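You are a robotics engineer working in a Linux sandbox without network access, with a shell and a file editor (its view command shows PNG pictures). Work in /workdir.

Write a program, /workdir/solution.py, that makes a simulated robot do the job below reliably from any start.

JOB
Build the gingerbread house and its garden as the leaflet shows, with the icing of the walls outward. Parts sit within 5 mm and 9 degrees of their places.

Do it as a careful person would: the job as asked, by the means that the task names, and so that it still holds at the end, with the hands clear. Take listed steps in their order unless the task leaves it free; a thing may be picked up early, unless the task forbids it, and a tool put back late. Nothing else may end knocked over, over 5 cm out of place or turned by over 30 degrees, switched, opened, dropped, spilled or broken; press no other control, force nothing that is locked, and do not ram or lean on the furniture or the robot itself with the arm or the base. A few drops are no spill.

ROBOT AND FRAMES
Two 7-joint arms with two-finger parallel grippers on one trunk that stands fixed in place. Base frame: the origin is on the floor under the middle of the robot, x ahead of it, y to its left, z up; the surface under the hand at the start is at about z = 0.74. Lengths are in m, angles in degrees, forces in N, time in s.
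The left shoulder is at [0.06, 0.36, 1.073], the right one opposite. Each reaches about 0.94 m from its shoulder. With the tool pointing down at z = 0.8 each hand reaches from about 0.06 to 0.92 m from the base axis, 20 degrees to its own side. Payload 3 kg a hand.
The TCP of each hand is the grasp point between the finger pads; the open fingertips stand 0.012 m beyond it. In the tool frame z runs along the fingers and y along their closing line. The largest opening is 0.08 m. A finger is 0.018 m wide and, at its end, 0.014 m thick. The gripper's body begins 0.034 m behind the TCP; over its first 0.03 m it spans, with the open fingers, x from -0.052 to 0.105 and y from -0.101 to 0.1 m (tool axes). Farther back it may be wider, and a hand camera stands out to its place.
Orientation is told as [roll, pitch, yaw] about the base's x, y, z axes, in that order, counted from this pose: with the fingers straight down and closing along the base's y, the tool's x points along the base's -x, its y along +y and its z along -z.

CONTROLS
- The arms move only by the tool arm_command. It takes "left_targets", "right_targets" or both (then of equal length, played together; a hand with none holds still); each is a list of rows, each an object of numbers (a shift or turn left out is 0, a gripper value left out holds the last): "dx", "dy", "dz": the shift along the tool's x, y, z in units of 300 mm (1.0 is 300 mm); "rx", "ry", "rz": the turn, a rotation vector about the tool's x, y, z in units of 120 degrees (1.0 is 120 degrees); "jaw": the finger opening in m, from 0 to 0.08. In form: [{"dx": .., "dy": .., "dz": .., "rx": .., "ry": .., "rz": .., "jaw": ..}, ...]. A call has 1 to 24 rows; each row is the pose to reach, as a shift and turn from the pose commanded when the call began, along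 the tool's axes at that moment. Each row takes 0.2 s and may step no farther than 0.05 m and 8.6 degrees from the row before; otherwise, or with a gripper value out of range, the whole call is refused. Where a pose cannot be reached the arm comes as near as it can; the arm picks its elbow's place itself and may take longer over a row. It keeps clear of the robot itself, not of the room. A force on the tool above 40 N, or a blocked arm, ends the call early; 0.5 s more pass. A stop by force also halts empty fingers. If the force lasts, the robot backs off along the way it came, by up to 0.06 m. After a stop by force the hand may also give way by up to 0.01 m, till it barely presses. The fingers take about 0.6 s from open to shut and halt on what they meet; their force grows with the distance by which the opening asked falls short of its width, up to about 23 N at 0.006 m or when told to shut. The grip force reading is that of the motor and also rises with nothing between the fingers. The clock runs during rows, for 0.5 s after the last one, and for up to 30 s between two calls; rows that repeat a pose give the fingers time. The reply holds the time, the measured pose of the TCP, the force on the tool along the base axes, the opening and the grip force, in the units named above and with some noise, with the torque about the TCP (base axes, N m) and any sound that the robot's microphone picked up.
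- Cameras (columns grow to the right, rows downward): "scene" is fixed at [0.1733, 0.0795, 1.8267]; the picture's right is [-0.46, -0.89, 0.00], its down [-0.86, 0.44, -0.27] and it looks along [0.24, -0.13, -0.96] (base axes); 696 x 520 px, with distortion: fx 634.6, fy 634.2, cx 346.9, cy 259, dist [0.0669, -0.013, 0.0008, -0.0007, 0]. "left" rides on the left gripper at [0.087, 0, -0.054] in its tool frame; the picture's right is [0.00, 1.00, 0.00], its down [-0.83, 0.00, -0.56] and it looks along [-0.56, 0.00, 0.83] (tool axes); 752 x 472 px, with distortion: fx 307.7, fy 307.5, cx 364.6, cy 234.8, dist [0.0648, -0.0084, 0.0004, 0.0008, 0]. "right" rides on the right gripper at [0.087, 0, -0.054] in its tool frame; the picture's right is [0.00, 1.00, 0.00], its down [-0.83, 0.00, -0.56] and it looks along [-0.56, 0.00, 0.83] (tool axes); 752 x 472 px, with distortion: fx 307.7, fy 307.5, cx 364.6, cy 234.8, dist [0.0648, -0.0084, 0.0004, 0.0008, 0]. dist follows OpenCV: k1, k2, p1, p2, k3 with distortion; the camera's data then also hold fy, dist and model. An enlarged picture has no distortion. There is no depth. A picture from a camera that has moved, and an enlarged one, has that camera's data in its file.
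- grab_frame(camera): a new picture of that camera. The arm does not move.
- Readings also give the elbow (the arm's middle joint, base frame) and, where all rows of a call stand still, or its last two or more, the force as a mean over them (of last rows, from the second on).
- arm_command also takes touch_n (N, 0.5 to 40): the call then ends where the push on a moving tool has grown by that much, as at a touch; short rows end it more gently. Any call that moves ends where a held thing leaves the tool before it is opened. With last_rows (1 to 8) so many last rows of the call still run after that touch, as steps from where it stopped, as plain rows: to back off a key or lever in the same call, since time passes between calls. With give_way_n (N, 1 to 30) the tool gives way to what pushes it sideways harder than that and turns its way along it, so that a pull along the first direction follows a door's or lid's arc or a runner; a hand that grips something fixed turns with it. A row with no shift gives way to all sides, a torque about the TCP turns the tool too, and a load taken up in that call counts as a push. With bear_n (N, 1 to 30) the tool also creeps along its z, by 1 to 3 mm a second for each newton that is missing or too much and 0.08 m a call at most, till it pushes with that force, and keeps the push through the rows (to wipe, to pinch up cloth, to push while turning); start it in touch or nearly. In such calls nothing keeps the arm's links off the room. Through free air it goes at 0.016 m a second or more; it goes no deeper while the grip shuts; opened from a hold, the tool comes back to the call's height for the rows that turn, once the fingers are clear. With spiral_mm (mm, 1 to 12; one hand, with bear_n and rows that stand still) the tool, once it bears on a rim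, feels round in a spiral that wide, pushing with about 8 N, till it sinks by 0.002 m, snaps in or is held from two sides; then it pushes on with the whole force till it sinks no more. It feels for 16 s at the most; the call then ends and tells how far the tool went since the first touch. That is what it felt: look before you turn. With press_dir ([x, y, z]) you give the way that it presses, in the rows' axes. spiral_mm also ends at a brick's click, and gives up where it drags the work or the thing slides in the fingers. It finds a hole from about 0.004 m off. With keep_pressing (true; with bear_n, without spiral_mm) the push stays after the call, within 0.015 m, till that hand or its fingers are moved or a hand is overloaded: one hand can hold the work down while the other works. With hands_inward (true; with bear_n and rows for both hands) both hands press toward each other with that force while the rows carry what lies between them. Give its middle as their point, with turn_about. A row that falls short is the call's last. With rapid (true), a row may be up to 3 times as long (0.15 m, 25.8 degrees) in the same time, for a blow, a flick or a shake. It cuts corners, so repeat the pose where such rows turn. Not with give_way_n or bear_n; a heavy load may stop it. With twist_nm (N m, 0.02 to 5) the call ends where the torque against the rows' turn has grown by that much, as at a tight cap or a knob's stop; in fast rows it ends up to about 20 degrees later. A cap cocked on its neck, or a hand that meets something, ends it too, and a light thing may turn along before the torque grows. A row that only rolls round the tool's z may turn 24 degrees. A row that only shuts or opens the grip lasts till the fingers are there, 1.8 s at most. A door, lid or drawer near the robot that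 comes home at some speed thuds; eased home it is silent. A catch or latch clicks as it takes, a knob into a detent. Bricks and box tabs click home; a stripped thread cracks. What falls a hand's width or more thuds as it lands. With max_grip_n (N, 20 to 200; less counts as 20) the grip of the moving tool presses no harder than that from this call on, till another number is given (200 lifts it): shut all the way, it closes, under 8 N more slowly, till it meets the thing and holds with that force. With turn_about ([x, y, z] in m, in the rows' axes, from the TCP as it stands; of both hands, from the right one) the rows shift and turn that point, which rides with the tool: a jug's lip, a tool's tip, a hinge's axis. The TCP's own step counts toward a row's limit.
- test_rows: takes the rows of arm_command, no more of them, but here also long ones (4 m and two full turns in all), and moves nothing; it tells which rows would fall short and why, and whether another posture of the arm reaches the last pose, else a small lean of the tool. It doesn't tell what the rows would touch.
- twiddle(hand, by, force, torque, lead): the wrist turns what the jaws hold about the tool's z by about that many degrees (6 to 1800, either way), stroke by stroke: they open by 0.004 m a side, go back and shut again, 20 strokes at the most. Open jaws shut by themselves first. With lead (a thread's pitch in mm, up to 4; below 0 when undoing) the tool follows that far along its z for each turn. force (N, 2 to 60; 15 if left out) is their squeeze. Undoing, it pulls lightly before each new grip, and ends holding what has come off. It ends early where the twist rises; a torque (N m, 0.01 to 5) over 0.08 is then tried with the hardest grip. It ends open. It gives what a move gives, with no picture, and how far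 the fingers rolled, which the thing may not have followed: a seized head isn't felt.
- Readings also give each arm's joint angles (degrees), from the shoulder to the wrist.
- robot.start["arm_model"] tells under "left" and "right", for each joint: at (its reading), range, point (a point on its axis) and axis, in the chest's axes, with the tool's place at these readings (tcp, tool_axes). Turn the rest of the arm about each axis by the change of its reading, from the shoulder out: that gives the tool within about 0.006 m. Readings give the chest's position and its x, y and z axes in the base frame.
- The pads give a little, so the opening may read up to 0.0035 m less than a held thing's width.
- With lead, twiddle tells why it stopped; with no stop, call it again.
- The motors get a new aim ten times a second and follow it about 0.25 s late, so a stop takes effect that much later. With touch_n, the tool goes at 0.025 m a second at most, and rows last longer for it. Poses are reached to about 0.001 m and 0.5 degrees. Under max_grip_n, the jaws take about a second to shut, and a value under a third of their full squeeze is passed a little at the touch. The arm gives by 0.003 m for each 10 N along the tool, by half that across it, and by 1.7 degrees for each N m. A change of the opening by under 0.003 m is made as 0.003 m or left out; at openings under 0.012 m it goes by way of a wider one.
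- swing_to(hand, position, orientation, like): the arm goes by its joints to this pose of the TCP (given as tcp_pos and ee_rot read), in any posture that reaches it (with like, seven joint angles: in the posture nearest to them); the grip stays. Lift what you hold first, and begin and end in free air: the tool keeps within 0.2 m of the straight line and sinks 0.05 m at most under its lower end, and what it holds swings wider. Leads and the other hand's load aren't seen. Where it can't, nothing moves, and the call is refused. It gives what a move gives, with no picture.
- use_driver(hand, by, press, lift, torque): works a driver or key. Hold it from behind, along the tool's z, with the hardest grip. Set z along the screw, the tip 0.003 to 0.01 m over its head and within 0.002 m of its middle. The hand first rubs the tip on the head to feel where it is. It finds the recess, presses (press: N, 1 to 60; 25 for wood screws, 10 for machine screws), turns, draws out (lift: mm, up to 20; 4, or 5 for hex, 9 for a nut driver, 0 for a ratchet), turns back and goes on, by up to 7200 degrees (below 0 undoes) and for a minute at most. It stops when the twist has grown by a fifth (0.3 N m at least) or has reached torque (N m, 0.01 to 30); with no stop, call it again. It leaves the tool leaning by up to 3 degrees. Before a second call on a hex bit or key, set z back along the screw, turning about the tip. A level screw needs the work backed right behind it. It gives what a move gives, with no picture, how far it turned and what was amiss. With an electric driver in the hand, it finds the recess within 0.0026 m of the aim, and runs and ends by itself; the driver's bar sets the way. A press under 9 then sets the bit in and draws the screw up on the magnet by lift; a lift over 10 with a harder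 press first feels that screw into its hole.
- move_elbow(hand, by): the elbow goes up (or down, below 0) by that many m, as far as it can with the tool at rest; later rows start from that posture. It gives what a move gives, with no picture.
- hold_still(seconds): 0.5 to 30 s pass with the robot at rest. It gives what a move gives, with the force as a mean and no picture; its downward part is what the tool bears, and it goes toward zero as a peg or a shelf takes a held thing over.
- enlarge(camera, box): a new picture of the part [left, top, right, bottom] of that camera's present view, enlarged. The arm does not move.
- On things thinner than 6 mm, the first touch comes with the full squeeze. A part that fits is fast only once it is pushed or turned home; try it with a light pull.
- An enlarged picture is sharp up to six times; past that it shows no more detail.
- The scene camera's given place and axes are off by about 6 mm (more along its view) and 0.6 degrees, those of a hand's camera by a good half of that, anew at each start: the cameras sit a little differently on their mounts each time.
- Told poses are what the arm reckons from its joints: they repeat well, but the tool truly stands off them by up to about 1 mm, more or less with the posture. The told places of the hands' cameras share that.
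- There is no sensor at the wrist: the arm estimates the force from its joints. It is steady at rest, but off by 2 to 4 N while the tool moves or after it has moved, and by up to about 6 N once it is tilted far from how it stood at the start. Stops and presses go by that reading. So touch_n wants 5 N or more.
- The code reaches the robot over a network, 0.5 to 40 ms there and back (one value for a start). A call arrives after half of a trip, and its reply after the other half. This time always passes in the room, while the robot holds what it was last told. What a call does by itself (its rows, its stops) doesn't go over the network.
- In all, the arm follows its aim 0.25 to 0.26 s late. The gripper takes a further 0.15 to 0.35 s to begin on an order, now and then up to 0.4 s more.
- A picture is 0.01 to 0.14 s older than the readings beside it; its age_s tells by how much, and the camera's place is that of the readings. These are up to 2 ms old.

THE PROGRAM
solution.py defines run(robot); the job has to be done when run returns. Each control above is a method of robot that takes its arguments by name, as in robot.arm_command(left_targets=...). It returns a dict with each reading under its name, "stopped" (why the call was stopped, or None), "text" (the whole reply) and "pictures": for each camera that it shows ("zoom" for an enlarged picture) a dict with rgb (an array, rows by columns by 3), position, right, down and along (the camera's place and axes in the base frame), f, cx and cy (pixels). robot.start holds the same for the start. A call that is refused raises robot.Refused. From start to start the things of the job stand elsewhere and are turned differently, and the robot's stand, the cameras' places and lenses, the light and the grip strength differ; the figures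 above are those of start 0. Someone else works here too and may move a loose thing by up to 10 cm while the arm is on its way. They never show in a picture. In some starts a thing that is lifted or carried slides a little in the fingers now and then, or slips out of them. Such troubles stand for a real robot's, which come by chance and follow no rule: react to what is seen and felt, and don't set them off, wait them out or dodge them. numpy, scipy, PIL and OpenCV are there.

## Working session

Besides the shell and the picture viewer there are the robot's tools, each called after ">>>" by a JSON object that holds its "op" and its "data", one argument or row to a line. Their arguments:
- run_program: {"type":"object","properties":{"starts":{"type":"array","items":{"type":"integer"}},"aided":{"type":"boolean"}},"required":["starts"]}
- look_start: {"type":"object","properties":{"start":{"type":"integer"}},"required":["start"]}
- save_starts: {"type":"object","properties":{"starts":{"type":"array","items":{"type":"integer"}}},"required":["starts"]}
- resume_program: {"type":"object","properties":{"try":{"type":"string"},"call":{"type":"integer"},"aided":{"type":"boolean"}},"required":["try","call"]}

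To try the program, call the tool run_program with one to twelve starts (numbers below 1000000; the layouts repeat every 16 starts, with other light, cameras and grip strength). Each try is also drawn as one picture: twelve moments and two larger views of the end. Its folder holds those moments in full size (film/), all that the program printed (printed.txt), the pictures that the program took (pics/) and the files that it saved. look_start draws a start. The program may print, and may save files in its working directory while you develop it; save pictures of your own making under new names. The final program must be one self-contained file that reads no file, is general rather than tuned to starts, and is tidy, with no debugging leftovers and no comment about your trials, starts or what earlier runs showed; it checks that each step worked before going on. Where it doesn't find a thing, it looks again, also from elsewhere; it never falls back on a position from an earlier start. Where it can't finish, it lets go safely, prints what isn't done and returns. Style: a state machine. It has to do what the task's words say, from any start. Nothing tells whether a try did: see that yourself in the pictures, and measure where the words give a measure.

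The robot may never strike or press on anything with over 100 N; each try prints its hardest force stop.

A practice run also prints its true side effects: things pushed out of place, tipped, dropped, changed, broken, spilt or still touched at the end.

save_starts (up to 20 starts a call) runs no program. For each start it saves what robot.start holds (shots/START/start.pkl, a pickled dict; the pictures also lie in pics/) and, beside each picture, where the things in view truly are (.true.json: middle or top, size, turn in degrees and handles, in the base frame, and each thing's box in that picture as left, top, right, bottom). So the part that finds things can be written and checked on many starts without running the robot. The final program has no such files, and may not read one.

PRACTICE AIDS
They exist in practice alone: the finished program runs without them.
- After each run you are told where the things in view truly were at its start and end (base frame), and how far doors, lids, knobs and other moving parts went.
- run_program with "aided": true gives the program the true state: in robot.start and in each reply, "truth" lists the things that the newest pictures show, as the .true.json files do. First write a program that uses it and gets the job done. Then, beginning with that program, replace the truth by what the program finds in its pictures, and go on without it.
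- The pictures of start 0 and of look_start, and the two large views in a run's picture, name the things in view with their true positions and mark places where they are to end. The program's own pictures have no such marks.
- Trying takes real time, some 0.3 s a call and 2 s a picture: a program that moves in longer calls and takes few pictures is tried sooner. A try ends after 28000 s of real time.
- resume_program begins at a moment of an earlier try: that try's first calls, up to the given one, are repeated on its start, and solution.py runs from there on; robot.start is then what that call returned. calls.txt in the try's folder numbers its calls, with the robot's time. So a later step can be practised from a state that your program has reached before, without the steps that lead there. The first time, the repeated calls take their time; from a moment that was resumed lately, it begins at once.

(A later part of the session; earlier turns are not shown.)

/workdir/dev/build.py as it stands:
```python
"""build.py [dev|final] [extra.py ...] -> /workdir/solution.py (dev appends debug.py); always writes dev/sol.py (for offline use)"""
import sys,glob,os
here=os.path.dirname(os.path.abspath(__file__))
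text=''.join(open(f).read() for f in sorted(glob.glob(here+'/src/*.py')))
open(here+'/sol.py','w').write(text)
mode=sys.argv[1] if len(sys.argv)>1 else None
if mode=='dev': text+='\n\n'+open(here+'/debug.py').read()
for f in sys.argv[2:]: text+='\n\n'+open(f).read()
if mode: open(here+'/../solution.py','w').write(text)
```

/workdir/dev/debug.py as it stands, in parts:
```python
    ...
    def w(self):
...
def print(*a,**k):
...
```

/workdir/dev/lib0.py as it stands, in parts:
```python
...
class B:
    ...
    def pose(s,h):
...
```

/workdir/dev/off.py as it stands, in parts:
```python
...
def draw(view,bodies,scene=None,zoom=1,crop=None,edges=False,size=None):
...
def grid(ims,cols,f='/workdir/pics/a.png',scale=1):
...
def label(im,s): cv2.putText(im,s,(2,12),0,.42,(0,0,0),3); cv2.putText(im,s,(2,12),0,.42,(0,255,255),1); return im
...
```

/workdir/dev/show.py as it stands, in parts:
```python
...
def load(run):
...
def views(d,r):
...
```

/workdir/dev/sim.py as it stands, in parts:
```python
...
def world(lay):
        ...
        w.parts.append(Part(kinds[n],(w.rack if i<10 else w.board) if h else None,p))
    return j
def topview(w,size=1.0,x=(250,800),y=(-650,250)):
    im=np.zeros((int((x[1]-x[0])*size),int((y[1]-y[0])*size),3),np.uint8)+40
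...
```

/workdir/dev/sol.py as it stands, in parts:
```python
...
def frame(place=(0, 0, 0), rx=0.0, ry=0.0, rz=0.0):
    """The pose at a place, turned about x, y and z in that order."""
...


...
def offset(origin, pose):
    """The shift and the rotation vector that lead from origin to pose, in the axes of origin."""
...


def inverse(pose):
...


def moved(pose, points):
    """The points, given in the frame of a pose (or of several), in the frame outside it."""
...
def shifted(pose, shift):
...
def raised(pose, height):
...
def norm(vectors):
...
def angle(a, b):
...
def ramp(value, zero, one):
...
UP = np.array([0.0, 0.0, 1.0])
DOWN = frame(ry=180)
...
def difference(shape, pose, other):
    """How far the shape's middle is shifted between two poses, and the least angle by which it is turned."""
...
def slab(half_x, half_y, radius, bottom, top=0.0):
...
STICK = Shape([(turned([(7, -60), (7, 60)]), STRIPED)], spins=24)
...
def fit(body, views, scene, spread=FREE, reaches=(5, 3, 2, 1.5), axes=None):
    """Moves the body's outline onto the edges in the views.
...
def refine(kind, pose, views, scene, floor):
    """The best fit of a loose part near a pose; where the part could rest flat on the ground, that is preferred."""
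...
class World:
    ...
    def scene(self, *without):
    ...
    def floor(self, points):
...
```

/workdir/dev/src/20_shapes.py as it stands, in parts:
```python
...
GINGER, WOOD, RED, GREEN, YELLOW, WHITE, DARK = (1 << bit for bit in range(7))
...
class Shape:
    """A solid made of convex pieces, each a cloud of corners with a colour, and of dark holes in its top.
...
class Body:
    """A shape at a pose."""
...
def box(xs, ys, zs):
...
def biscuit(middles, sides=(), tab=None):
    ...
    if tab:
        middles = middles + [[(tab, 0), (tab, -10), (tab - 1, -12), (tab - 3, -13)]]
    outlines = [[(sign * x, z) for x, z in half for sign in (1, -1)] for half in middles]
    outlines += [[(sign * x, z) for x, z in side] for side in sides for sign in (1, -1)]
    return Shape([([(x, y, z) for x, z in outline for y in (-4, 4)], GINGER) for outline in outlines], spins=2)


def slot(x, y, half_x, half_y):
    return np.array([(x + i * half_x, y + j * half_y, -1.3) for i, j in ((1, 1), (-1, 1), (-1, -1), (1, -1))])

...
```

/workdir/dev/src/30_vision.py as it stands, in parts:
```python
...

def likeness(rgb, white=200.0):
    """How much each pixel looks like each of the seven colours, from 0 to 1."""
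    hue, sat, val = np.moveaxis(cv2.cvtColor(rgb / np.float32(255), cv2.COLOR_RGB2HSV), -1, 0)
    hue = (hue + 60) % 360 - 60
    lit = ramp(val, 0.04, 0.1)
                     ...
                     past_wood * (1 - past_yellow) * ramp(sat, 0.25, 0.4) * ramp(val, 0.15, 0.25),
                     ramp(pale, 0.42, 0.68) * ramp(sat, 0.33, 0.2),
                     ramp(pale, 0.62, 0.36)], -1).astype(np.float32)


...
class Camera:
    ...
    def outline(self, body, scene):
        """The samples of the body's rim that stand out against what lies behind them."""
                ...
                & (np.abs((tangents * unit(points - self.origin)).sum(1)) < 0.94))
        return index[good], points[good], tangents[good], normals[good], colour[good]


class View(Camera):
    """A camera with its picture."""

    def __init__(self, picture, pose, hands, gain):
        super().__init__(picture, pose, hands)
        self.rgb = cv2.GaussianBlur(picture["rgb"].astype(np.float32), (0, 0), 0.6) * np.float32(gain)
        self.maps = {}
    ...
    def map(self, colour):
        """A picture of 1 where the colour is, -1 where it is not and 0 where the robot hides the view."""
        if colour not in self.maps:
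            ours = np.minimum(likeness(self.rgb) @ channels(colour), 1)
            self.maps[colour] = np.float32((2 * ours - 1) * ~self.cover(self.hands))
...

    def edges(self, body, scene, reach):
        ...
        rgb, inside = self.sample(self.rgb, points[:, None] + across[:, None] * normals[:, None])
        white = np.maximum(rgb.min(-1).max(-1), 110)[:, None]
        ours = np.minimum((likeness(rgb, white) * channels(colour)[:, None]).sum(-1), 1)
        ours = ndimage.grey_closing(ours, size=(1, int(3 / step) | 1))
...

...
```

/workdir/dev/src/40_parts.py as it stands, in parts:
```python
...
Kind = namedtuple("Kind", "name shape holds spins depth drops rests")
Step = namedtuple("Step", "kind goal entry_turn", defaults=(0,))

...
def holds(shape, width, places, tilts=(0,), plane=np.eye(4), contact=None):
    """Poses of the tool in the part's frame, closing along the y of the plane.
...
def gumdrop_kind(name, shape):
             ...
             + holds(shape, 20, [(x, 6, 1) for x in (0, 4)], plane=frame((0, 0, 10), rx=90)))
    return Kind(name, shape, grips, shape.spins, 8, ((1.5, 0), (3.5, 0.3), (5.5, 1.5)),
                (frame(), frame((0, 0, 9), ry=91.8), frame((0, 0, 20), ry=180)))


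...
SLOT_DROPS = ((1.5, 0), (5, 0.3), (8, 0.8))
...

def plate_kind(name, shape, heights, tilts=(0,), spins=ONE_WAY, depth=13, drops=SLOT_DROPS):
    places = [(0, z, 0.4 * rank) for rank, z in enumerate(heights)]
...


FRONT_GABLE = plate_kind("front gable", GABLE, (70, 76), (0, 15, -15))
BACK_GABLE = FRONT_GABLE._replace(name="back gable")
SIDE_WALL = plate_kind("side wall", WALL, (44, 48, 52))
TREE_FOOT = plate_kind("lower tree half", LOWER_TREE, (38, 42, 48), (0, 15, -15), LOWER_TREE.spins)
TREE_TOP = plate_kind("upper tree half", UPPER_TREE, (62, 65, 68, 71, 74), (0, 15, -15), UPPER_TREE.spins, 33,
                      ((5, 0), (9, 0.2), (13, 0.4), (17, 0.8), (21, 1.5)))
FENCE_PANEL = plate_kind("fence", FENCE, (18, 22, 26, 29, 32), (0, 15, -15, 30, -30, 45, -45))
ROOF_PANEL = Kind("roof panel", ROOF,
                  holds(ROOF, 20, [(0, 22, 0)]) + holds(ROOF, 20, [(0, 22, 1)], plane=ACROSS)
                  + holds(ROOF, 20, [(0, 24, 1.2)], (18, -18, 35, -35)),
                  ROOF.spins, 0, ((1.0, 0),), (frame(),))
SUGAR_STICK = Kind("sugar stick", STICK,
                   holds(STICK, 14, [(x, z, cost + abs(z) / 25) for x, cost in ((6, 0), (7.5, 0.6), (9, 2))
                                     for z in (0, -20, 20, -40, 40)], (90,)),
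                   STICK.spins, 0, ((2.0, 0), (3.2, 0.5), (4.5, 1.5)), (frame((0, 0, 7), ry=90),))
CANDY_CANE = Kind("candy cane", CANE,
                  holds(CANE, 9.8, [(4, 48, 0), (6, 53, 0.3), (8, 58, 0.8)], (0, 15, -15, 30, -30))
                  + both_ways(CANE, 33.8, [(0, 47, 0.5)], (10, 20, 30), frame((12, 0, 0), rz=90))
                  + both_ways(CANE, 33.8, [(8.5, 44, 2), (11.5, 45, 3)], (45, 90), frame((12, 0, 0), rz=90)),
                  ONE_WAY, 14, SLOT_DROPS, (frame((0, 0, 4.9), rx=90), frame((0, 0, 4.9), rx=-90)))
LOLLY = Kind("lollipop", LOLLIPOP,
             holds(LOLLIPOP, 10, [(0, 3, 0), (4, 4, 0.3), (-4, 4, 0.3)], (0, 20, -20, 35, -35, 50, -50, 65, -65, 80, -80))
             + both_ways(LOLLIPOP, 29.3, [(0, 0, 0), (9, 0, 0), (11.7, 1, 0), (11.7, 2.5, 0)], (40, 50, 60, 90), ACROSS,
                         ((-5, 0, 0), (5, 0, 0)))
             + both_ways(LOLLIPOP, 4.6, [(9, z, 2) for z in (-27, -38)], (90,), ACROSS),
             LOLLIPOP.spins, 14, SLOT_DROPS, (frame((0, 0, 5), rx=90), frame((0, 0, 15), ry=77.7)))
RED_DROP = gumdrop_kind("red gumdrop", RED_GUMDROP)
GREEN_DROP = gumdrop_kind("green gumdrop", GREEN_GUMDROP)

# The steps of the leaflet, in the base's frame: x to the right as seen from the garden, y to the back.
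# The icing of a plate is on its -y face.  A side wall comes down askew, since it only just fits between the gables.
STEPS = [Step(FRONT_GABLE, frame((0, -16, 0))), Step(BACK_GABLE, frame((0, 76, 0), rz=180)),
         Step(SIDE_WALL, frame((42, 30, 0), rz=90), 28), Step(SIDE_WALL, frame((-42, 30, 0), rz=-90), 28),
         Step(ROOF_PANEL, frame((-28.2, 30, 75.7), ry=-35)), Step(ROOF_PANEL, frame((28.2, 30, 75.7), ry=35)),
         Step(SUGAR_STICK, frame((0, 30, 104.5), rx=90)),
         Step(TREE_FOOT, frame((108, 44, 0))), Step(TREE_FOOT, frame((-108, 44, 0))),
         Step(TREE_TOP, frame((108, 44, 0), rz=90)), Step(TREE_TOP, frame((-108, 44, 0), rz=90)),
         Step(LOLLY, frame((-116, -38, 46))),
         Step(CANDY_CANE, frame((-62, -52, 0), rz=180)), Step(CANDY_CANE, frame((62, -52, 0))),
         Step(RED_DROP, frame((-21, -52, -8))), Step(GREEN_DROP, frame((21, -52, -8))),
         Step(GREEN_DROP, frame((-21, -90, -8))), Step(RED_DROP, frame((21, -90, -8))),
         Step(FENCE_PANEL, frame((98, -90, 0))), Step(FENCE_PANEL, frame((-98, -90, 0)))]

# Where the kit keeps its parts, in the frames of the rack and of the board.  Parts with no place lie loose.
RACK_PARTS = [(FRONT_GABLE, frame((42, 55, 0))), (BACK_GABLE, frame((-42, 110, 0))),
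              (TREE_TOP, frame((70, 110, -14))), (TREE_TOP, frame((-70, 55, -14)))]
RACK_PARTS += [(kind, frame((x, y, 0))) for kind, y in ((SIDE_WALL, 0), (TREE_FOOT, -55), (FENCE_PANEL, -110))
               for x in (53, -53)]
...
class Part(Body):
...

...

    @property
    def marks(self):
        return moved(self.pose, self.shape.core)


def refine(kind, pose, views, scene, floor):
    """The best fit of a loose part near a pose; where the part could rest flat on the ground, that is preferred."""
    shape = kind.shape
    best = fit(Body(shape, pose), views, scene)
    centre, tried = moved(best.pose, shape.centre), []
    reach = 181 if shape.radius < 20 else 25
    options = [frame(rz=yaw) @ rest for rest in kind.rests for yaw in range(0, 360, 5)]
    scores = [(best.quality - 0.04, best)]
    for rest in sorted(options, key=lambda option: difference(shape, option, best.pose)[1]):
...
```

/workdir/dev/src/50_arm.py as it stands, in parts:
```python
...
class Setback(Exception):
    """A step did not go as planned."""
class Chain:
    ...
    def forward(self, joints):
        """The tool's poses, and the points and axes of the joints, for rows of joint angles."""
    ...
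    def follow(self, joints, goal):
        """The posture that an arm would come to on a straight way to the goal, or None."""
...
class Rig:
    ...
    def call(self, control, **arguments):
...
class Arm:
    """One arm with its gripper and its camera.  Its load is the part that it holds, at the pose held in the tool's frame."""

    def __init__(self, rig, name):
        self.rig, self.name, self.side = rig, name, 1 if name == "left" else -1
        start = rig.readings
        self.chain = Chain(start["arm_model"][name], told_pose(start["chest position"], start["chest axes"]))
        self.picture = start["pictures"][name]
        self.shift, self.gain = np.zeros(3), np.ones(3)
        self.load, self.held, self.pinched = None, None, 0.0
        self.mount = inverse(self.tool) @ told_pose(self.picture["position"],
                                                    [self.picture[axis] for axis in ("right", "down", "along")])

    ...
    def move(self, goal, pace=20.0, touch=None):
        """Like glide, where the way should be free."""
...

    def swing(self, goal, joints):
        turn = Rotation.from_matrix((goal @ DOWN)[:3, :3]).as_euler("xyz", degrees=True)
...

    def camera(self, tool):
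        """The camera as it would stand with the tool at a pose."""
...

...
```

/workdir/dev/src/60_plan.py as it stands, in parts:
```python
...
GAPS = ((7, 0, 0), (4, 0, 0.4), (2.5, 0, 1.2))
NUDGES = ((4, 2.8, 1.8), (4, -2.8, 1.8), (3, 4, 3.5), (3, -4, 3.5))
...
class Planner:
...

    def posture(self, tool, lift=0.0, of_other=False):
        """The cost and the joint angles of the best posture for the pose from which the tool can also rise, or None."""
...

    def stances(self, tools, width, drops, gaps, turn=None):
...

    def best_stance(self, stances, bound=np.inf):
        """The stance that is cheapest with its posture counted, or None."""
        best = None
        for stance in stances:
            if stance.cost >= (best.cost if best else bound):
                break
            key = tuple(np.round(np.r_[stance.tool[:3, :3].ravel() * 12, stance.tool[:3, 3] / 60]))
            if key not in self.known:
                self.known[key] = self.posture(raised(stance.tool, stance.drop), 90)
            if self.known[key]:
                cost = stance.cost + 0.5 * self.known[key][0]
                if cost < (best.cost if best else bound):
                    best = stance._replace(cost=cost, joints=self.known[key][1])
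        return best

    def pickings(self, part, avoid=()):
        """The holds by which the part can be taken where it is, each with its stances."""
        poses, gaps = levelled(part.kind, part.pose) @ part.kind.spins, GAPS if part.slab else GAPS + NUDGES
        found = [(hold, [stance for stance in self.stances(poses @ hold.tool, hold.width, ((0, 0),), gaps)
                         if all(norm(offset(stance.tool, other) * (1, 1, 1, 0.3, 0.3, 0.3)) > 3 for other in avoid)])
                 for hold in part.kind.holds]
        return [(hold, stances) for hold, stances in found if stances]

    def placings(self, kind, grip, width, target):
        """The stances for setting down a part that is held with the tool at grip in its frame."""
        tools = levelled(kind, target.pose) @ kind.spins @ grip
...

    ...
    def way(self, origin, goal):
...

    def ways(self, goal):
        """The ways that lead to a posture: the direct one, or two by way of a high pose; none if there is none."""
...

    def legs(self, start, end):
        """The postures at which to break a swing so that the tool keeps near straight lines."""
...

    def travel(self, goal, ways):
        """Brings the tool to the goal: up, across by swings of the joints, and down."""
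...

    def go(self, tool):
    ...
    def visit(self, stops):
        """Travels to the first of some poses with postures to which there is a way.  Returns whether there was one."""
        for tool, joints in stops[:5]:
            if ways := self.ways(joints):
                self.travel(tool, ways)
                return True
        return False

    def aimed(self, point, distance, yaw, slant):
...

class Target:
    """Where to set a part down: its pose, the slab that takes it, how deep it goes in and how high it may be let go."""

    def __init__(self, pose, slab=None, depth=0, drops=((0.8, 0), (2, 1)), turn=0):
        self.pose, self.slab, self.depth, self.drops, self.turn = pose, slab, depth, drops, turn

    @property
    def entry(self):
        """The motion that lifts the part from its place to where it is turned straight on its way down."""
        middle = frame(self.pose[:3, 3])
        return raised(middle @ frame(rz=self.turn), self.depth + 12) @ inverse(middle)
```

View /workdir/pics/a.png

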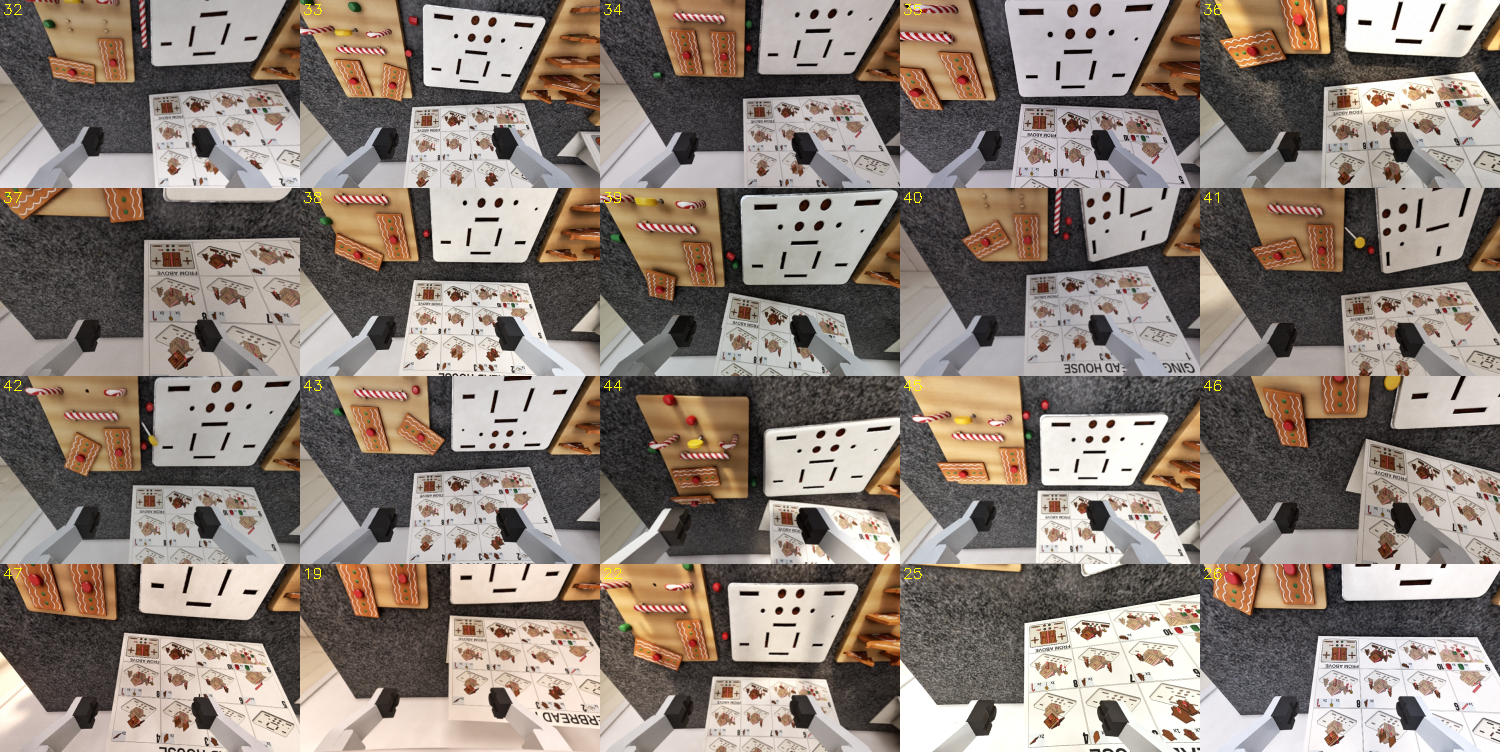

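```bash
cd /workdir; grep -h REFUSED runs/023*/log.txt | cut -c12-330 | sed 's/^[0-9]* //' | sort | uniq -c | sort -rn | head -4; for s in 19 22 25; do echo $s; grep -E "SETBACK" runs/023_start$s/log.txt | cut -c12-70 | sed 's/[0-9]\+/N/g' | sort | uniq -c | sort -rn | head -8; done; grep -B6 -m1 REFUSED runs/023_start19/log.txt | cut -c1-200;  grep -B6 -m1 REFUSED runs/023_start25/log.txt | cut -c1-200
```

```text
     10 swing_to was refused: it found no way there; nothing moved
19
     11 no free way for the right arm
     10 swing_to was refused: it found no way there; nothing moved
      4 the part stopped N mm and N degrees off its place
      3 the part was held up over its resting place
      1 the part sits N mm and N degrees off its place
22
     13 the part stopped N mm and N degrees off its place
      1 the part sits N mm and N degrees off its place
25
     14 the part stopped N mm and N degrees off its place
      9 the part was held up over its resting place
      7 no free way for the left arm
      1 the part cannot be reached
15 PLAN call 834 clock 1310
   green gumdrop right cost 7.6 w 17.5 hold [ 4.  0. 21.  0. 42.  0.] gap 7 tool [ 361.7 -183.8  761.2    0.2   42.    96.7]
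15 PICK call 834 clock 1310
   #385 pick GREEN_GUMDROP v[840] q=1.00/1.00 d=[ 0.2  0.1  0.2 -0.2  0.2  0. ]
   opening 15.5 squeeze 9 width 17.5
15 CARRY call 844 clock 1330
   REFUSED 850 swing_to was refused: it found no way there; nothing moved
```

```bash
cd /workdir/dev; python - <<'E'
import re
def sub(f,a,b,n=1):
    s=open(f).read(); assert s.count(a)>=1,(f,a); open(f,'w').write(s.replace(a,b) if n==0 else s.replace(a,b,n))
f='src/20_shapes.py'
sub(f,'''    if tab:
        middles = middles + [[(tab, 0), (tab, -10), (tab - 1, -12), (tab - 3, -13)]]
    outlines = [[(sign * x, z) for x, z in half for sign in (1, -1)] for half in middles]
    outlines += [[(sign * x, z) for x, z in side] for side in sides for sign in (1, -1)]
    return Shape([([(x, y, z) for x, z in outline for y in (-4, 4)], GINGER) for outline in outlines], spins=2)
''','''    outlines = [[(sign * x, z) for x, z in half for sign in (1, -1)] for half in middles]
    outlines += [[(sign * x, z) for x, z in side] for side in sides for sign in (1, -1)]
    pieces = [[(x, y, z) for x, z in outline for y in (-4, 4)] for outline in outlines]
    if tab:
        pieces.append(np.vstack([box((-tab, tab), (-4, 4), (0, -11)), box((3 - tab, tab - 3), (-1.5, 1.5), (-14,))]))
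    return Shape([(corners, GINGER) for corners in pieces], spins=2)
''')
f='src/30_vision.py'
sub(f,'''def likeness(rgb, white=200.0):
    """How much each pixel looks like each of the seven colours, from 0 to 1."""
    hue, sat, val = np.moveaxis(cv2.cvtColor(rgb / np.float32(255), cv2.COLOR_RGB2HSV), -1, 0)
''','''def likeness(rgb, white=None):
    """How much each pixel looks like each of the seven colours, from 0 to 1.

    Unless it is told how bright white is, white is judged against the rest of its row.
    """
    hue, sat, val = np.moveaxis(cv2.cvtColor(rgb / np.float32(255), cv2.COLOR_RGB2HSV), -1, 0)
    dull = 0.33 if white else np.clip(0.75 * sat.max(-1, keepdims=True), 0.33, 0.45)
    white = white or np.maximum(rgb.min(-1).max(-1, keepdims=True), 110)
''')
sub(f,'ramp(pale, 0.42, 0.68) * ramp(sat, 0.33, 0.2),','ramp(pale, 0.42, 0.68) * ramp(sat, dull, dull - 0.13),')
sub(f,'likeness(self.rgb) @','likeness(self.rgb, 200.0) @')
sub(f,'''        white = np.maximum(rgb.min(-1).max(-1), 110)[:, None]
        ours = np.minimum((likeness(rgb, white) *''','''        ours = np.minimum((likeness(rgb) *''')
sub(f,'''        return index[good], points[good], tangents[good], normals[good], colour[good]
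''','''        return index[good], points[good], tangents[good], normals[good], colour[good]

    def information(self, body, scene, point):
        """What a picture would tell about the body's shift and turn at a point, as the inverse of a covariance."""
        index, points, _, normals, colour = self.outline(body, scene)
        slopes = np.c_[normals, np.radians(np.cross(points - point, normals))]
        weight = np.where(colour == body.shape.rim.colour[index], 1, 0.4) * min(0.3, 20 / max(len(index), 1))
        return slopes.T * weight @ slopes / 0.5 ** 2
''')
E
python build.py; cat > t9.py <<'E'
"""refine on the survey recordings"""
from show import *
import sim
from multiprocessing import Pool
def one(lay):
    d,R=load(f'02[12]_start{32+lay}'); w=sim.world(lay).world
    r=[r for r in R['rec'] if len(r['views'])==3][-1]; V=views(d,r); out=[];ims=[];poses={}
    for i,p in enumerate(w.parts):
        if p.pose is None or p.slab or p.shape.radius>60: continue
        f=refine(p.kind,p.pose,V,w.scene(p),w.floor); c=moved(f.pose,p.shape.centre); poses[i]=f.pose
        out.append(f'{p.kind.name[:3]}:{c[2]-740:.0f}/{angle(f.pose[:3,2],UP):.0f} q{f.quality:.2f}')
        b=Body(p.shape,f.pose)
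        if p.shape.radius<20: ims.append(label(np.hstack([draw(v,[b],w.scene(p),crop=b,size=100) for v in V]),f'{lay} '+out[-1]))
    print(lay,out,flush=True); return ims,poses
if __name__=='__main__':
    with Pool(2) as P: res=P.map(one,range(16),1)
    grid([i for r in res for i in r[0]],4); pickle.dump([r[1] for r in res],open('refined.pkl','wb'))
E
OMP_NUM_THREADS=1 python t9.py
```

```text
0 ['red:19/42 q0.84', 'red:28/0 q0.99', 'gre:28/0 q0.99', 'gre:28/0 q1.00']
1 ['red:9/92 q0.86', 'red:23/40 q0.81', 'gre:28/180 q0.99', 'gre:28/0 q0.96']
2 ['lol:7/92 q0.96', 'red:28/0 q0.98', 'red:10/0 q0.89', 'gre:14/146 q0.94', 'gre:10/92 q0.81']
3 ['lol:6/89 q0.94', 'red:27/0 q1.00', 'red:10/0 q0.93', 'gre:27/0 q0.94', 'gre:10/0 q0.84']
4 ['lol:11/78 q0.91', 'red:10/0 q0.92', 'red:28/0 q1.00', 'gre:28/0 q0.97', 'gre:10/0 q0.91']
5 ['lol:5/84 q0.99', 'red:10/0 q0.94', 'red:27/0 q0.94', 'gre:27/0 q1.00', 'gre:27/0 q0.90']
6 ['lol:5/90 q0.85', 'red:10/0 q0.94', 'red:10/0 q0.88', 'gre:28/0 q0.99', 'gre:28/1 q0.93']
7 ['red:11/141 q0.90', 'red:10/0 q0.83', 'gre:9/92 q0.88', 'gre:10/0 q0.71']
8 ['lol:20/57 q0.87', 'red:10/0 q1.00', 'red:10/0 q0.99', 'gre:27/0 q1.00', 'gre:27/0 q0.91']
9 ['lol:6/90 q0.92', 'red:11/0 q0.98', 'red:28/0 q0.98', 'gre:28/0 q0.99', 'gre:10/0 q0.91']
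11 ['lol:5/90 q0.88', 'red:28/0 q0.99', 'red:28/0 q1.00', 'gre:9/92 q0.96', 'gre:20/45 q0.77']
10 ['lol:22/57 q0.95', 'red:9/180 q0.90', 'red:10/0 q0.86', 'gre:10/0 q0.92', 'gre:27/0 q0.97']
12 ['red:28/0 q0.99', 'red:28/0 q0.99', 'gre:13/35 q0.86', 'gre:10/0 q0.77']
13 ['red:10/0 q1.00', 'red:10/7 q0.95', 'gre:28/0 q0.97', 'gre:11/3 q0.86']
15 ['lol:6/90 q0.95', 'red:18/44 q0.84', 'red:9/92 q0.87', 'gre:28/0 q1.00', 'gre:28/0 q0.95']
14 ['lol:5/90 q0.93', 'red:27/0 q0.99', 'red:9/92 q0.90', 'gre:27/0 q0.98', 'gre:10/0 q0.90']
```

View /workdir/pics/a.png

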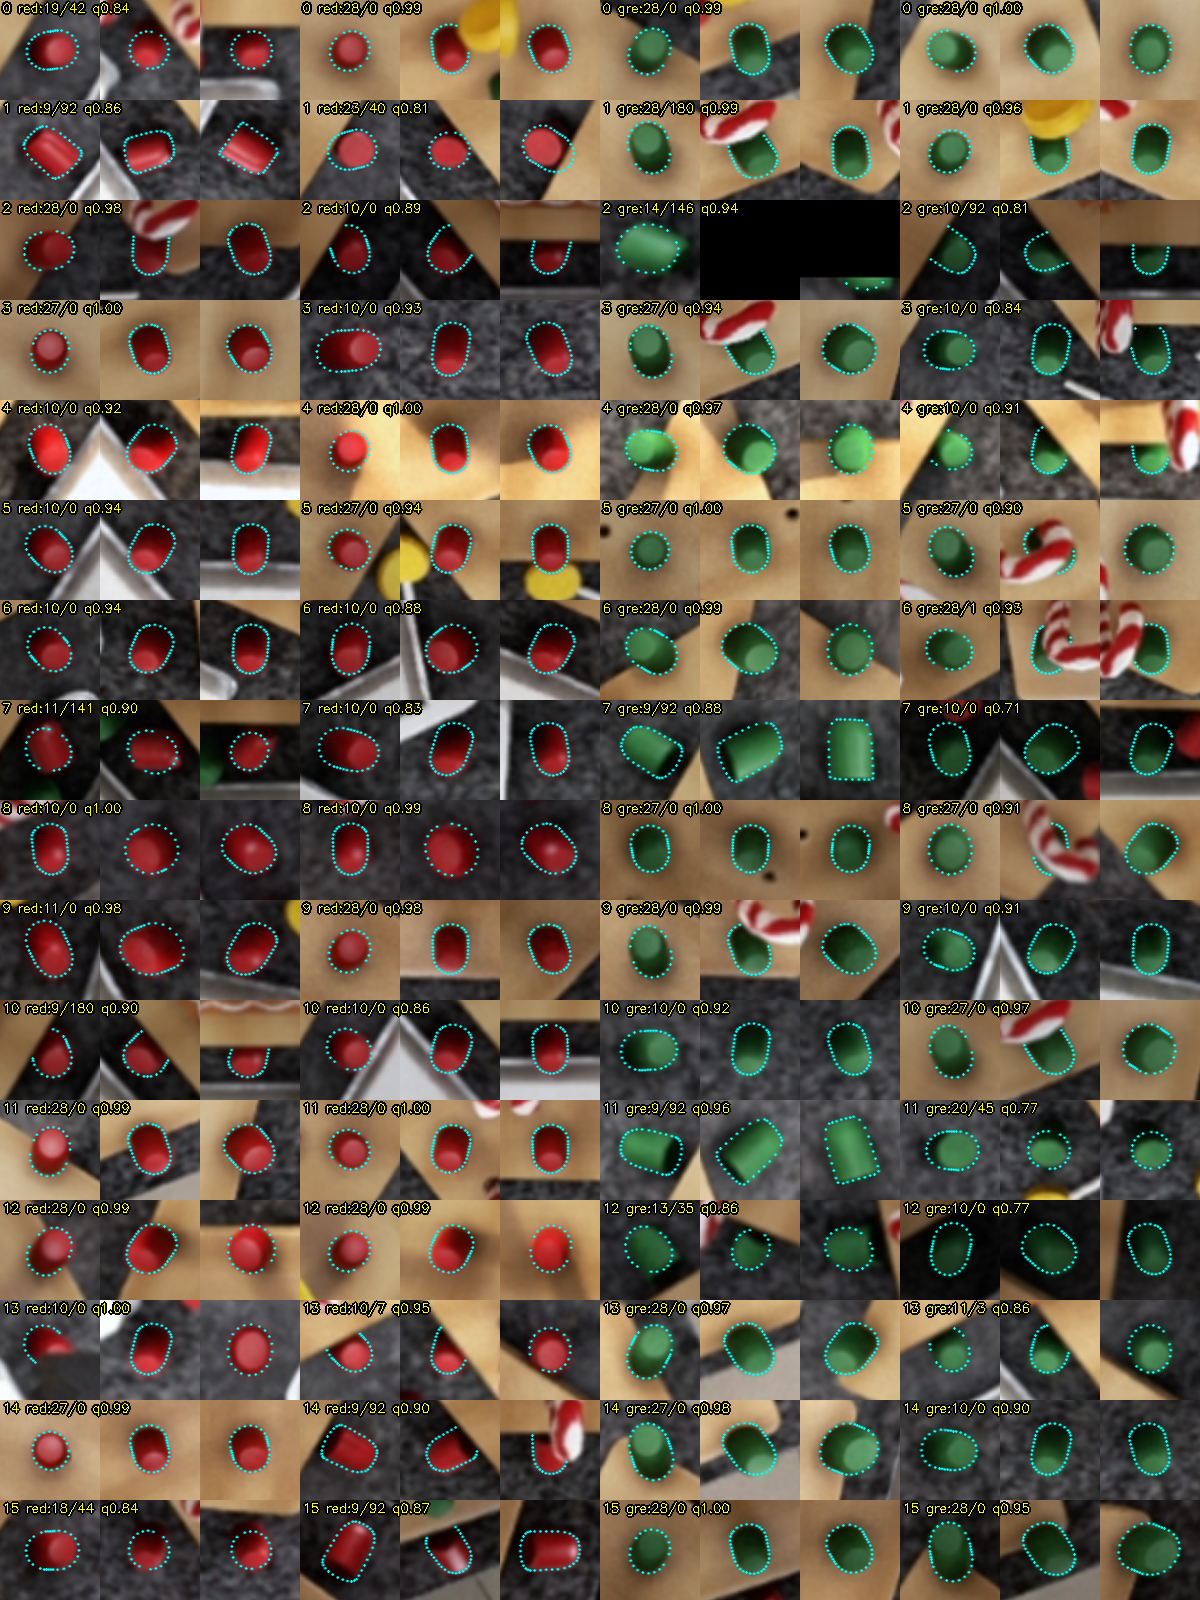

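```bash
cd /workdir/dev; cat > ed.py <<'E'
def sub(f,a,b):
    f='/workdir/dev/src/'+f if not f.startswith('/') else f
    s=open(f).read(); assert s.count(a)==1,(f,s.count(a),a[:80]); open(f,'w').write(s.replace(a,b))
def between(f,a,z,b):
    """replace from the start of a up to the start of z (or the end if z is None)"""
    f='/workdir/dev/src/'+f
    s=open(f).read(); assert s.count(a)==1,(f,s.count(a),a); i=s.index(a); j=len(s) if z is None else s.index(z,i+1); open(f,'w').write(s[:i]+b+s[j:])
E
python - <<'E'
from ed import *
between('40_parts.py','def refine(',None,'''def refine(kind, pose, views, scene, floor):
    """The best fit of a loose part near a pose; where the part could rest flat on the ground, that is preferred."""
    shape, free = kind.shape, fit(Body(kind.shape, pose), views, scene)
    turn, sink, doubt = (181, 15, 0.2) if shape.radius < 20 else (25, 7, 0.04)
    centre, rests, scores = moved(free.pose, shape.centre), [], [(free.quality - doubt, free)]
    options = [frame(rz=yaw) @ rest for rest in kind.rests for yaw in range(0, 360, 5)]
    for rest in sorted(options, key=lambda option: difference(shape, option, free.pose)[1]):
        if difference(shape, rest, free.pose)[1] < turn and all(difference(shape, rest, old)[1] > 40 for old in rests):
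            rests.append(rest)
    for rest, level in itertools.product(rests, np.unique(floor(centre + box((-4, 4), (-4, 4), (0,))))):
        middle = moved(rest, shape.centre)
        if abs(level + middle[2] - centre[2]) < sink:
            rest = shifted(rest, np.r_[centre[:2] - middle[:2], level])
            found = fit(Body(shape, rest), views, scene, (5, 5, 0.6, 0.3, 0.3, 25), (5, 3.5, 2, 1.5),
                        frame(moved(rest, shape.centre)))
            scores.append((found.quality - 0.1 * (rest[2, 2] < -0.9), found))
    return max(scores, key=lambda pair: pair[0])[1]
''')
E
python build.py; OMP_NUM_THREADS=1 python t9.py | sort -n
```

```text
0 ['red:10/0 q0.93', 'red:28/0 q0.99', 'gre:28/0 q0.99', 'gre:28/0 q1.00']
1 ['red:9/92 q0.89', 'red:11/0 q0.87', 'gre:28/0 q0.96', 'gre:28/0 q0.96']
2 ['lol:7/92 q0.96', 'red:28/0 q0.98', 'red:10/0 q0.89', 'gre:14/146 q0.94', 'gre:10/0 q0.85']
3 ['lol:6/89 q0.94', 'red:27/0 q1.00', 'red:10/0 q0.93', 'gre:27/0 q0.95', 'gre:10/0 q0.84']
4 ['lol:11/78 q0.91', 'red:10/0 q0.94', 'red:28/0 q1.00', 'gre:28/0 q0.98', 'gre:10/0 q0.86']
5 ['lol:5/84 q0.99', 'red:10/0 q0.94', 'red:27/0 q0.95', 'gre:27/0 q1.00', 'gre:27/0 q0.92']
6 ['lol:5/90 q0.84', 'red:10/0 q0.93', 'red:10/0 q0.88', 'gre:28/0 q0.99', 'gre:28/0 q0.89']
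7 ['red:9/92 q0.80', 'red:10/0 q0.83', 'gre:9/92 q0.88', 'gre:10/0 q0.71']
8 ['lol:20/57 q0.87', 'red:10/0 q1.00', 'red:10/0 q0.98', 'gre:27/0 q1.00', 'gre:27/0 q0.91']
9 ['lol:6/90 q0.93', 'red:11/0 q0.98', 'red:28/0 q0.98', 'gre:28/0 q0.99', 'gre:10/0 q0.89']
10 ['lol:22/57 q0.95', 'red:10/0 q0.85', 'red:10/0 q0.86', 'gre:10/0 q0.90', 'gre:27/0 q0.97']
11 ['lol:5/90 q0.88', 'red:28/0 q0.99', 'red:28/0 q1.00', 'gre:9/92 q0.96', 'gre:10/0 q0.83']
12 ['red:28/0 q0.99', 'red:28/0 q0.99', 'gre:9/92 q0.80', 'gre:10/0 q0.81']
13 ['red:10/0 q1.00', 'red:10/0 q0.91', 'gre:28/0 q0.97', 'gre:10/0 q0.81']
14 ['lol:5/90 q0.93', 'red:27/0 q0.99', 'red:9/92 q0.91', 'gre:27/0 q0.98', 'gre:10/0 q0.89']
15 ['lol:6/90 q0.95', 'red:10/0 q0.88', 'red:9/92 q0.86', 'gre:28/0 q1.00', 'gre:28/0 q0.94']
```

```bash
cd /workdir/dev; python - <<'E'
import re
s=open('sim.py').read()
s=s.replace("    return j\n","""    if os.path.exists('/workdir/dev/refined.pkl'):
        for i,p in pickle.load(open('/workdir/dev/refined.pkl','rb'))[lay].items(): w.parts[i].pose=p
    return j
""",1)
open('sim.py','w').write(s)
E
python - <<'E'
from sim import *
ims=[]
for lay in (0,5,8,11):
    w=world(lay).world; c=w.parts[14].centre if lay!=11 else w.base.centre+(0,-150,0)
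    ims.append(label(topview(w,1.3,(c[0]-200,c[0]+200),(c[1]-280,c[1]+280)),str(lay)))
grid(ims,2)
E
```

```text
(no output)
```

View /workdir/pics/a.png

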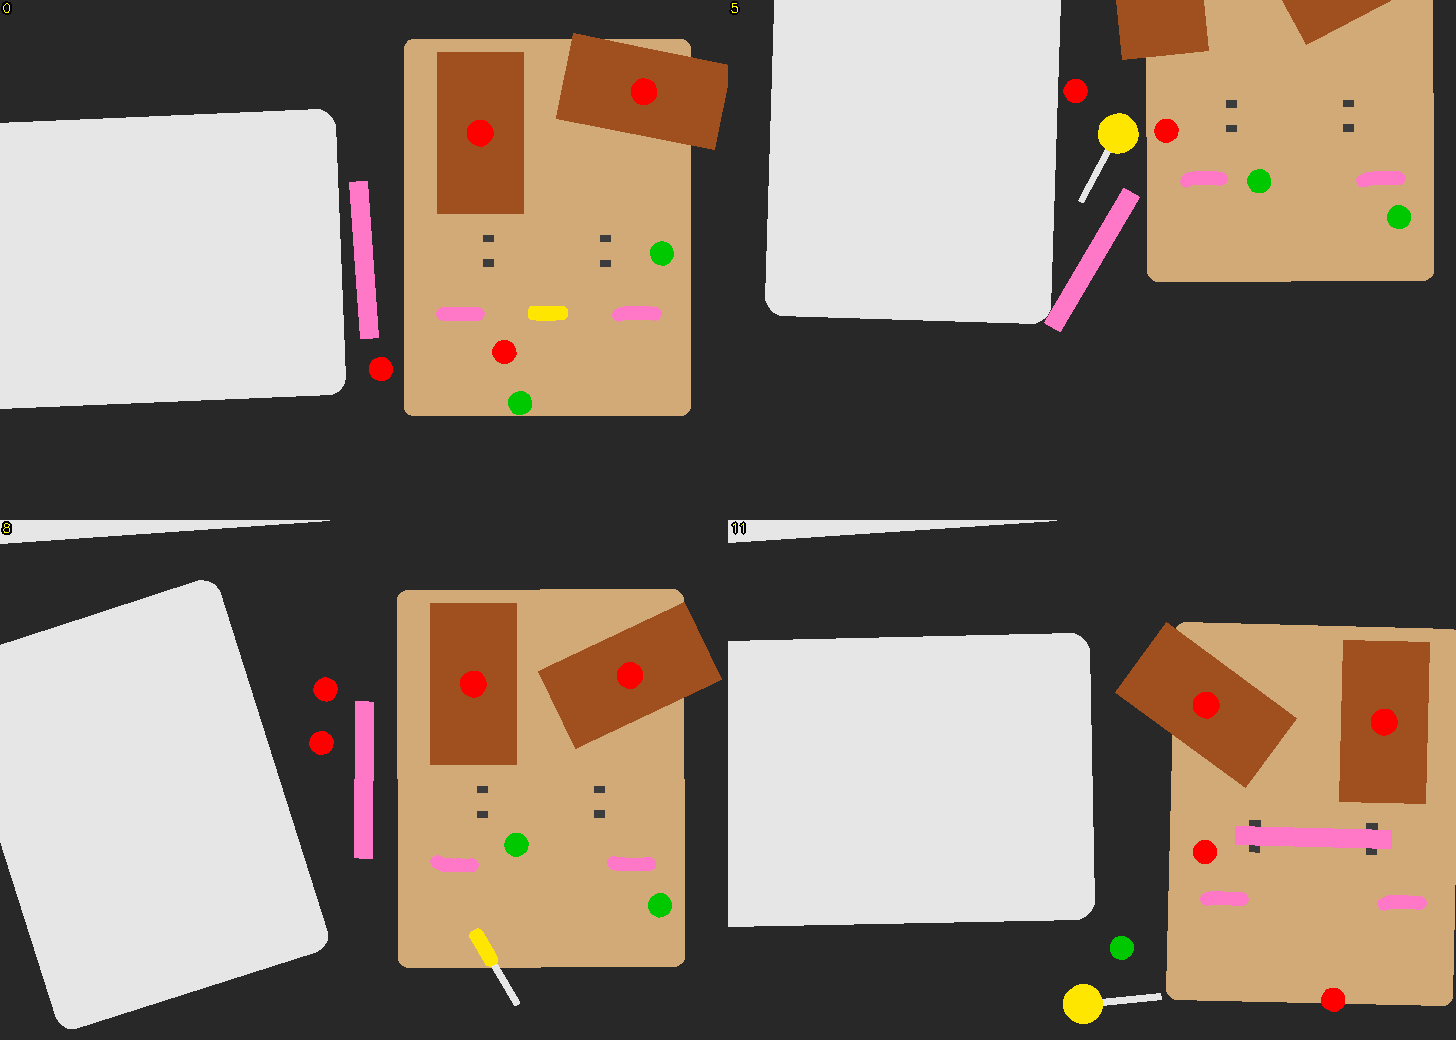

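```bash
cd /workdir/dev; cp -r src src_bak4; python - <<'E'
from ed import *
f='40_parts.py'
sub(f,'Step = namedtuple("Step", "kind goal entry_turn", defaults=(0,))','Step = namedtuple("Step", "kind goal entry_turn aside", defaults=(0, 0))')
sub(f,'grips, shape.spins, 8, ((1.5, 0), (3.5, 0.3), (5.5, 1.5)),','grips, shape.spins, 6, ((0.8, 0), (2, 0.3), (3.5, 1.5)),')
sub(f,'depth=13, drops=SLOT_DROPS','depth=14, drops=SLOT_DROPS')
sub(f,'ROOF.spins, 0, ((1.0, 0),), (frame(),))','ROOF.spins, 0, ((2.0, 0),), (frame(),))')
between(f,'SUGAR_STICK = Kind(','CANDY_CANE = Kind','''SUGAR_STICK = Kind("sugar stick", STICK,
                   holds(STICK, 14, [(x, z, cost + abs(z) / 25) for x, cost in ((6, 0), (7.5, 0.6), (9, 2))
                                     for z in (0, -20, 20, -40, 40)], (90,))
                   + holds(STICK, 14, [(9.5, z, 1.5 + abs(z) / 25) for z in (0, -20, 20, -40, 40)], (62, 118)),
                   STICK.spins, 0, ((2.5, 0), (4.5, 0.4), (6.5, 1.5)), (frame((0, 0, 7), ry=90),))
''')
between(f,'# The steps of the leaflet','# Where the kit keeps','''# The steps of the leaflet, in the base's frame: x to the right as seen from the garden, y to the back.
# The icing of a plate is on its -y face.  A side wall comes down askew, since it only just fits between the gables.
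# A roof panel is let go a little nearer to the ridge, from where it slides against the lips of the gables.
STEPS = [Step(FRONT_GABLE, frame((0, -16, 0))), Step(BACK_GABLE, frame((0, 76, 0), rz=180)),
         Step(SIDE_WALL, frame((42, 30, 0), rz=90), 28), Step(SIDE_WALL, frame((-42, 30, 0), rz=-90), 28),
         Step(ROOF_PANEL, frame((-30.7, 30, 75.1), ry=-35), aside=2.2),
         Step(ROOF_PANEL, frame((30.7, 30, 75.1), ry=35), aside=-2.2),
         Step(SUGAR_STICK, frame((0, 30, 102), rx=90)),
         Step(TREE_FOOT, frame((108, 44, 0))), Step(TREE_FOOT, frame((-108, 44, 0))),
         Step(TREE_TOP, frame((108, 44, 0), rz=90)), Step(TREE_TOP, frame((-108, 44, 0), rz=90)),
         Step(LOLLY, frame((-116, -38, 46))),
         Step(CANDY_CANE, frame((-62, -52, 0), rz=180)), Step(CANDY_CANE, frame((62, -52, 0))),
         Step(RED_DROP, frame((-21, -52, -6))), Step(GREEN_DROP, frame((21, -52, -6))),
         Step(GREEN_DROP, frame((-21, -90, -6))), Step(RED_DROP, frame((21, -90, -6))),
         Step(FENCE_PANEL, frame((98, -90, 0))), Step(FENCE_PANEL, frame((-98, -90, 0)))]
PEGGED = (CANDY_CANE, LOLLY)

''')
sub(f,'''    @property
    def marks(self):
        return moved(self.pose, self.shape.core)
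''','''    @property
    def marks(self):
        return moved(self.pose, self.shape.core)

    @property
    def foot(self):
        """The frame at the lower end of the part's axis."""
        return self.pose @ frame((0, 0, self.shape.corners[:, 2].min()))

    @property
    def pegged(self):
        return any(self.kind is kind for kind in PEGGED)
''')

f='50_arm.py'
sub(f,'''        self.load, self.held, self.pinched = None, None, 0.0
''','''        self.load, self.held, self.pinched, self.mishaps = None, None, 0.0, []
''')
sub(f,'''    """One arm with its gripper and its camera.  Its load is the part that it holds, at the pose held in the tool's frame."""
''','''    """One arm with its gripper and its camera.

    Its load is the part that it holds, at the pose held in the tool's frame.  Its mishaps are the poses
    of the tool at which something has gone wrong in the present step.
    """
''')
between(f,'    def swing(self','    def camera(self','''    def swing(self, joints):
        """Swings to a posture.  Returns whether the robot knew a way there."""
        goal = self.chain.forward(joints[None])[0][0]
        turn = Rotation.from_matrix((goal @ DOWN)[:3, :3]).as_euler("xyz", degrees=True)
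        try:
            reply = self.rig.call("swing_to", hand=self.name, position=((goal[:3, 3] - self.shift) / 1000).tolist(),
                                  orientation=turn.tolist(), like=joints.tolist())
        except Setback:
            return False
        if reply["stopped"]:
            raise Setback(f"the {self.name} arm was stopped: {reply['stopped']}")
        return True

''')

f='60_plan.py'
sub(f,'''    def posture(self, tool, lift=0.0, of_other=False):''','''    def posture(self, tool, lift=0.0, of_other=False):''')
between(f,'    def best_stance(','    def placings(','''    def best_stance(self, stances, bound=np.inf):
        """The stance that is cheapest with its posture and the mishaps near it counted, or None."""
        best = None
        for stance in stances:
            if stance.cost >= bound:
                break
            tool = raised(stance.tool, stance.drop)
            key = tuple(np.round(np.r_[tool[:3, :3].ravel() * 12, tool[:3, 3] / 60]))
            if key not in self.known:
                self.known[key] = self.posture(tool, 90)
            if self.known[key]:
                mishaps = sum(norm(offset(tool, other) / (30, 30, 30, 25, 25, 25)) < 1 for other in self.arm.mishaps)
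                cost = stance.cost + 0.5 * self.known[key][0] + 2.5 * mishaps
                joints = self.chain.follow(self.known[key][1], tool) if cost < bound else None
                if joints is not None and all(self.chain.follow(joints, raised(tool, lift)) is not None for lift in (50, 90)):
                    bound, best = cost, stance._replace(cost=cost, joints=joints)
        return best

    def pickings(self, part):
        """The holds by which the part can be taken where it is, each with its stances."""
        poses, gaps = levelled(part.kind, part.pose) @ part.kind.spins, GAPS if part.slab else GAPS + NUDGES
        found = [(hold, self.stances(poses @ hold.tool, hold.width, ((0, 0),), gaps)) for hold in part.kind.holds]
        return [(hold, stances) for hold, stances in found if stances]

''')
between(f,'    def ways(self','    def legs(','''    def routes(self, goal):
        """The chains of ways that lead to a posture: the direct one, and those by way of a high pose."""
        if direct := self.way(self.arm.joints, goal):
            yield [direct]
        for x, y, z, yaw in self.WAYPOINTS:
            if via := self.posture(frame((x, y * self.arm.side, z), rz=yaw * self.arm.side) @ DOWN, of_other=True):
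                if (second := self.way(via[1], goal)) and (first := self.way(self.arm.joints, via[1])):
                    yield [first, second]

''')
between(f,'    def travel(','    def go(','''    def travel(self, goal, route):
        """Brings the tool to the goal: up, across by swings of the joints, and down.  Returns whether it could."""
        for rise, start, end in route:
            if rise:
                self.arm.move(raised(self.arm.tool, rise))
            if not all(self.arm.swing(posture) for posture in self.legs(start, end)):
                return False
        if norm(offset(self.arm.tool, goal)) > 6:
            self.arm.move(goal, 5.0, touch=12)
        return True

''')
sub(f,'''        for tool, joints in stops[:5]:
            if ways := self.ways(joints):
                self.travel(tool, ways)
                return True
        return False
''','''        return any(self.travel(tool, route) for tool, joints in stops[:5] for route in self.routes(joints))
''')
between(f,'class Target:',None,'''class Target:
    """Where to set a part down: its pose, the slab that takes it, how deep it goes in and how high it may be let go.

    A target with a step is the part's place in the house.
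    """

    def __init__(self, pose, slab=None, depth=0, drops=((0.8, 0), (2, 1)), step=None):
        self.slab, self.depth, self.drops, self.step = slab, depth, drops, step
        self.local = inverse(slab.pose) @ pose if slab else pose
        self.turn = step.entry_turn if step else 0

    @property
    def pose(self):
        return self.slab.pose @ self.local if self.slab else self.local

    @property
    def entry(self):
        """The motion that lifts the part from its place to where it is turned straight on its way down."""
        middle = frame(self.pose[:3, 3])
        return raised(middle @ frame(rz=self.turn), self.depth + 12) @ inverse(middle)
''')
E
grep -n "ways(" src/*.py
```

```text
src/40_parts.py:38:def both_ways(shape, width, places, tilts, plane, contact=None):
src/40_parts.py:84:                  + both_ways(CANE, 33.8, [(0, 47, 0.5)], (10, 20, 30), frame((12, 0, 0), rz=90))
src/40_parts.py:85:                  + both_ways(CANE, 33.8, [(8.5, 44, 2), (11.5, 45, 3)], (45, 90), frame((12, 0, 0), rz=90)),
src/40_parts.py:89:             + both_ways(LOLLIPOP, 29.3, [(0, 0, 0), (9, 0, 0), (11.7, 1, 0), (11.7, 2.5, 0)], (40, 50, 60, 90), ACROSS,
src/40_parts.py:91:             + both_ways(LOLLIPOP, 4.6, [(9, z, 2) for z in (-27, -38)], (90,), ACROSS),
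```

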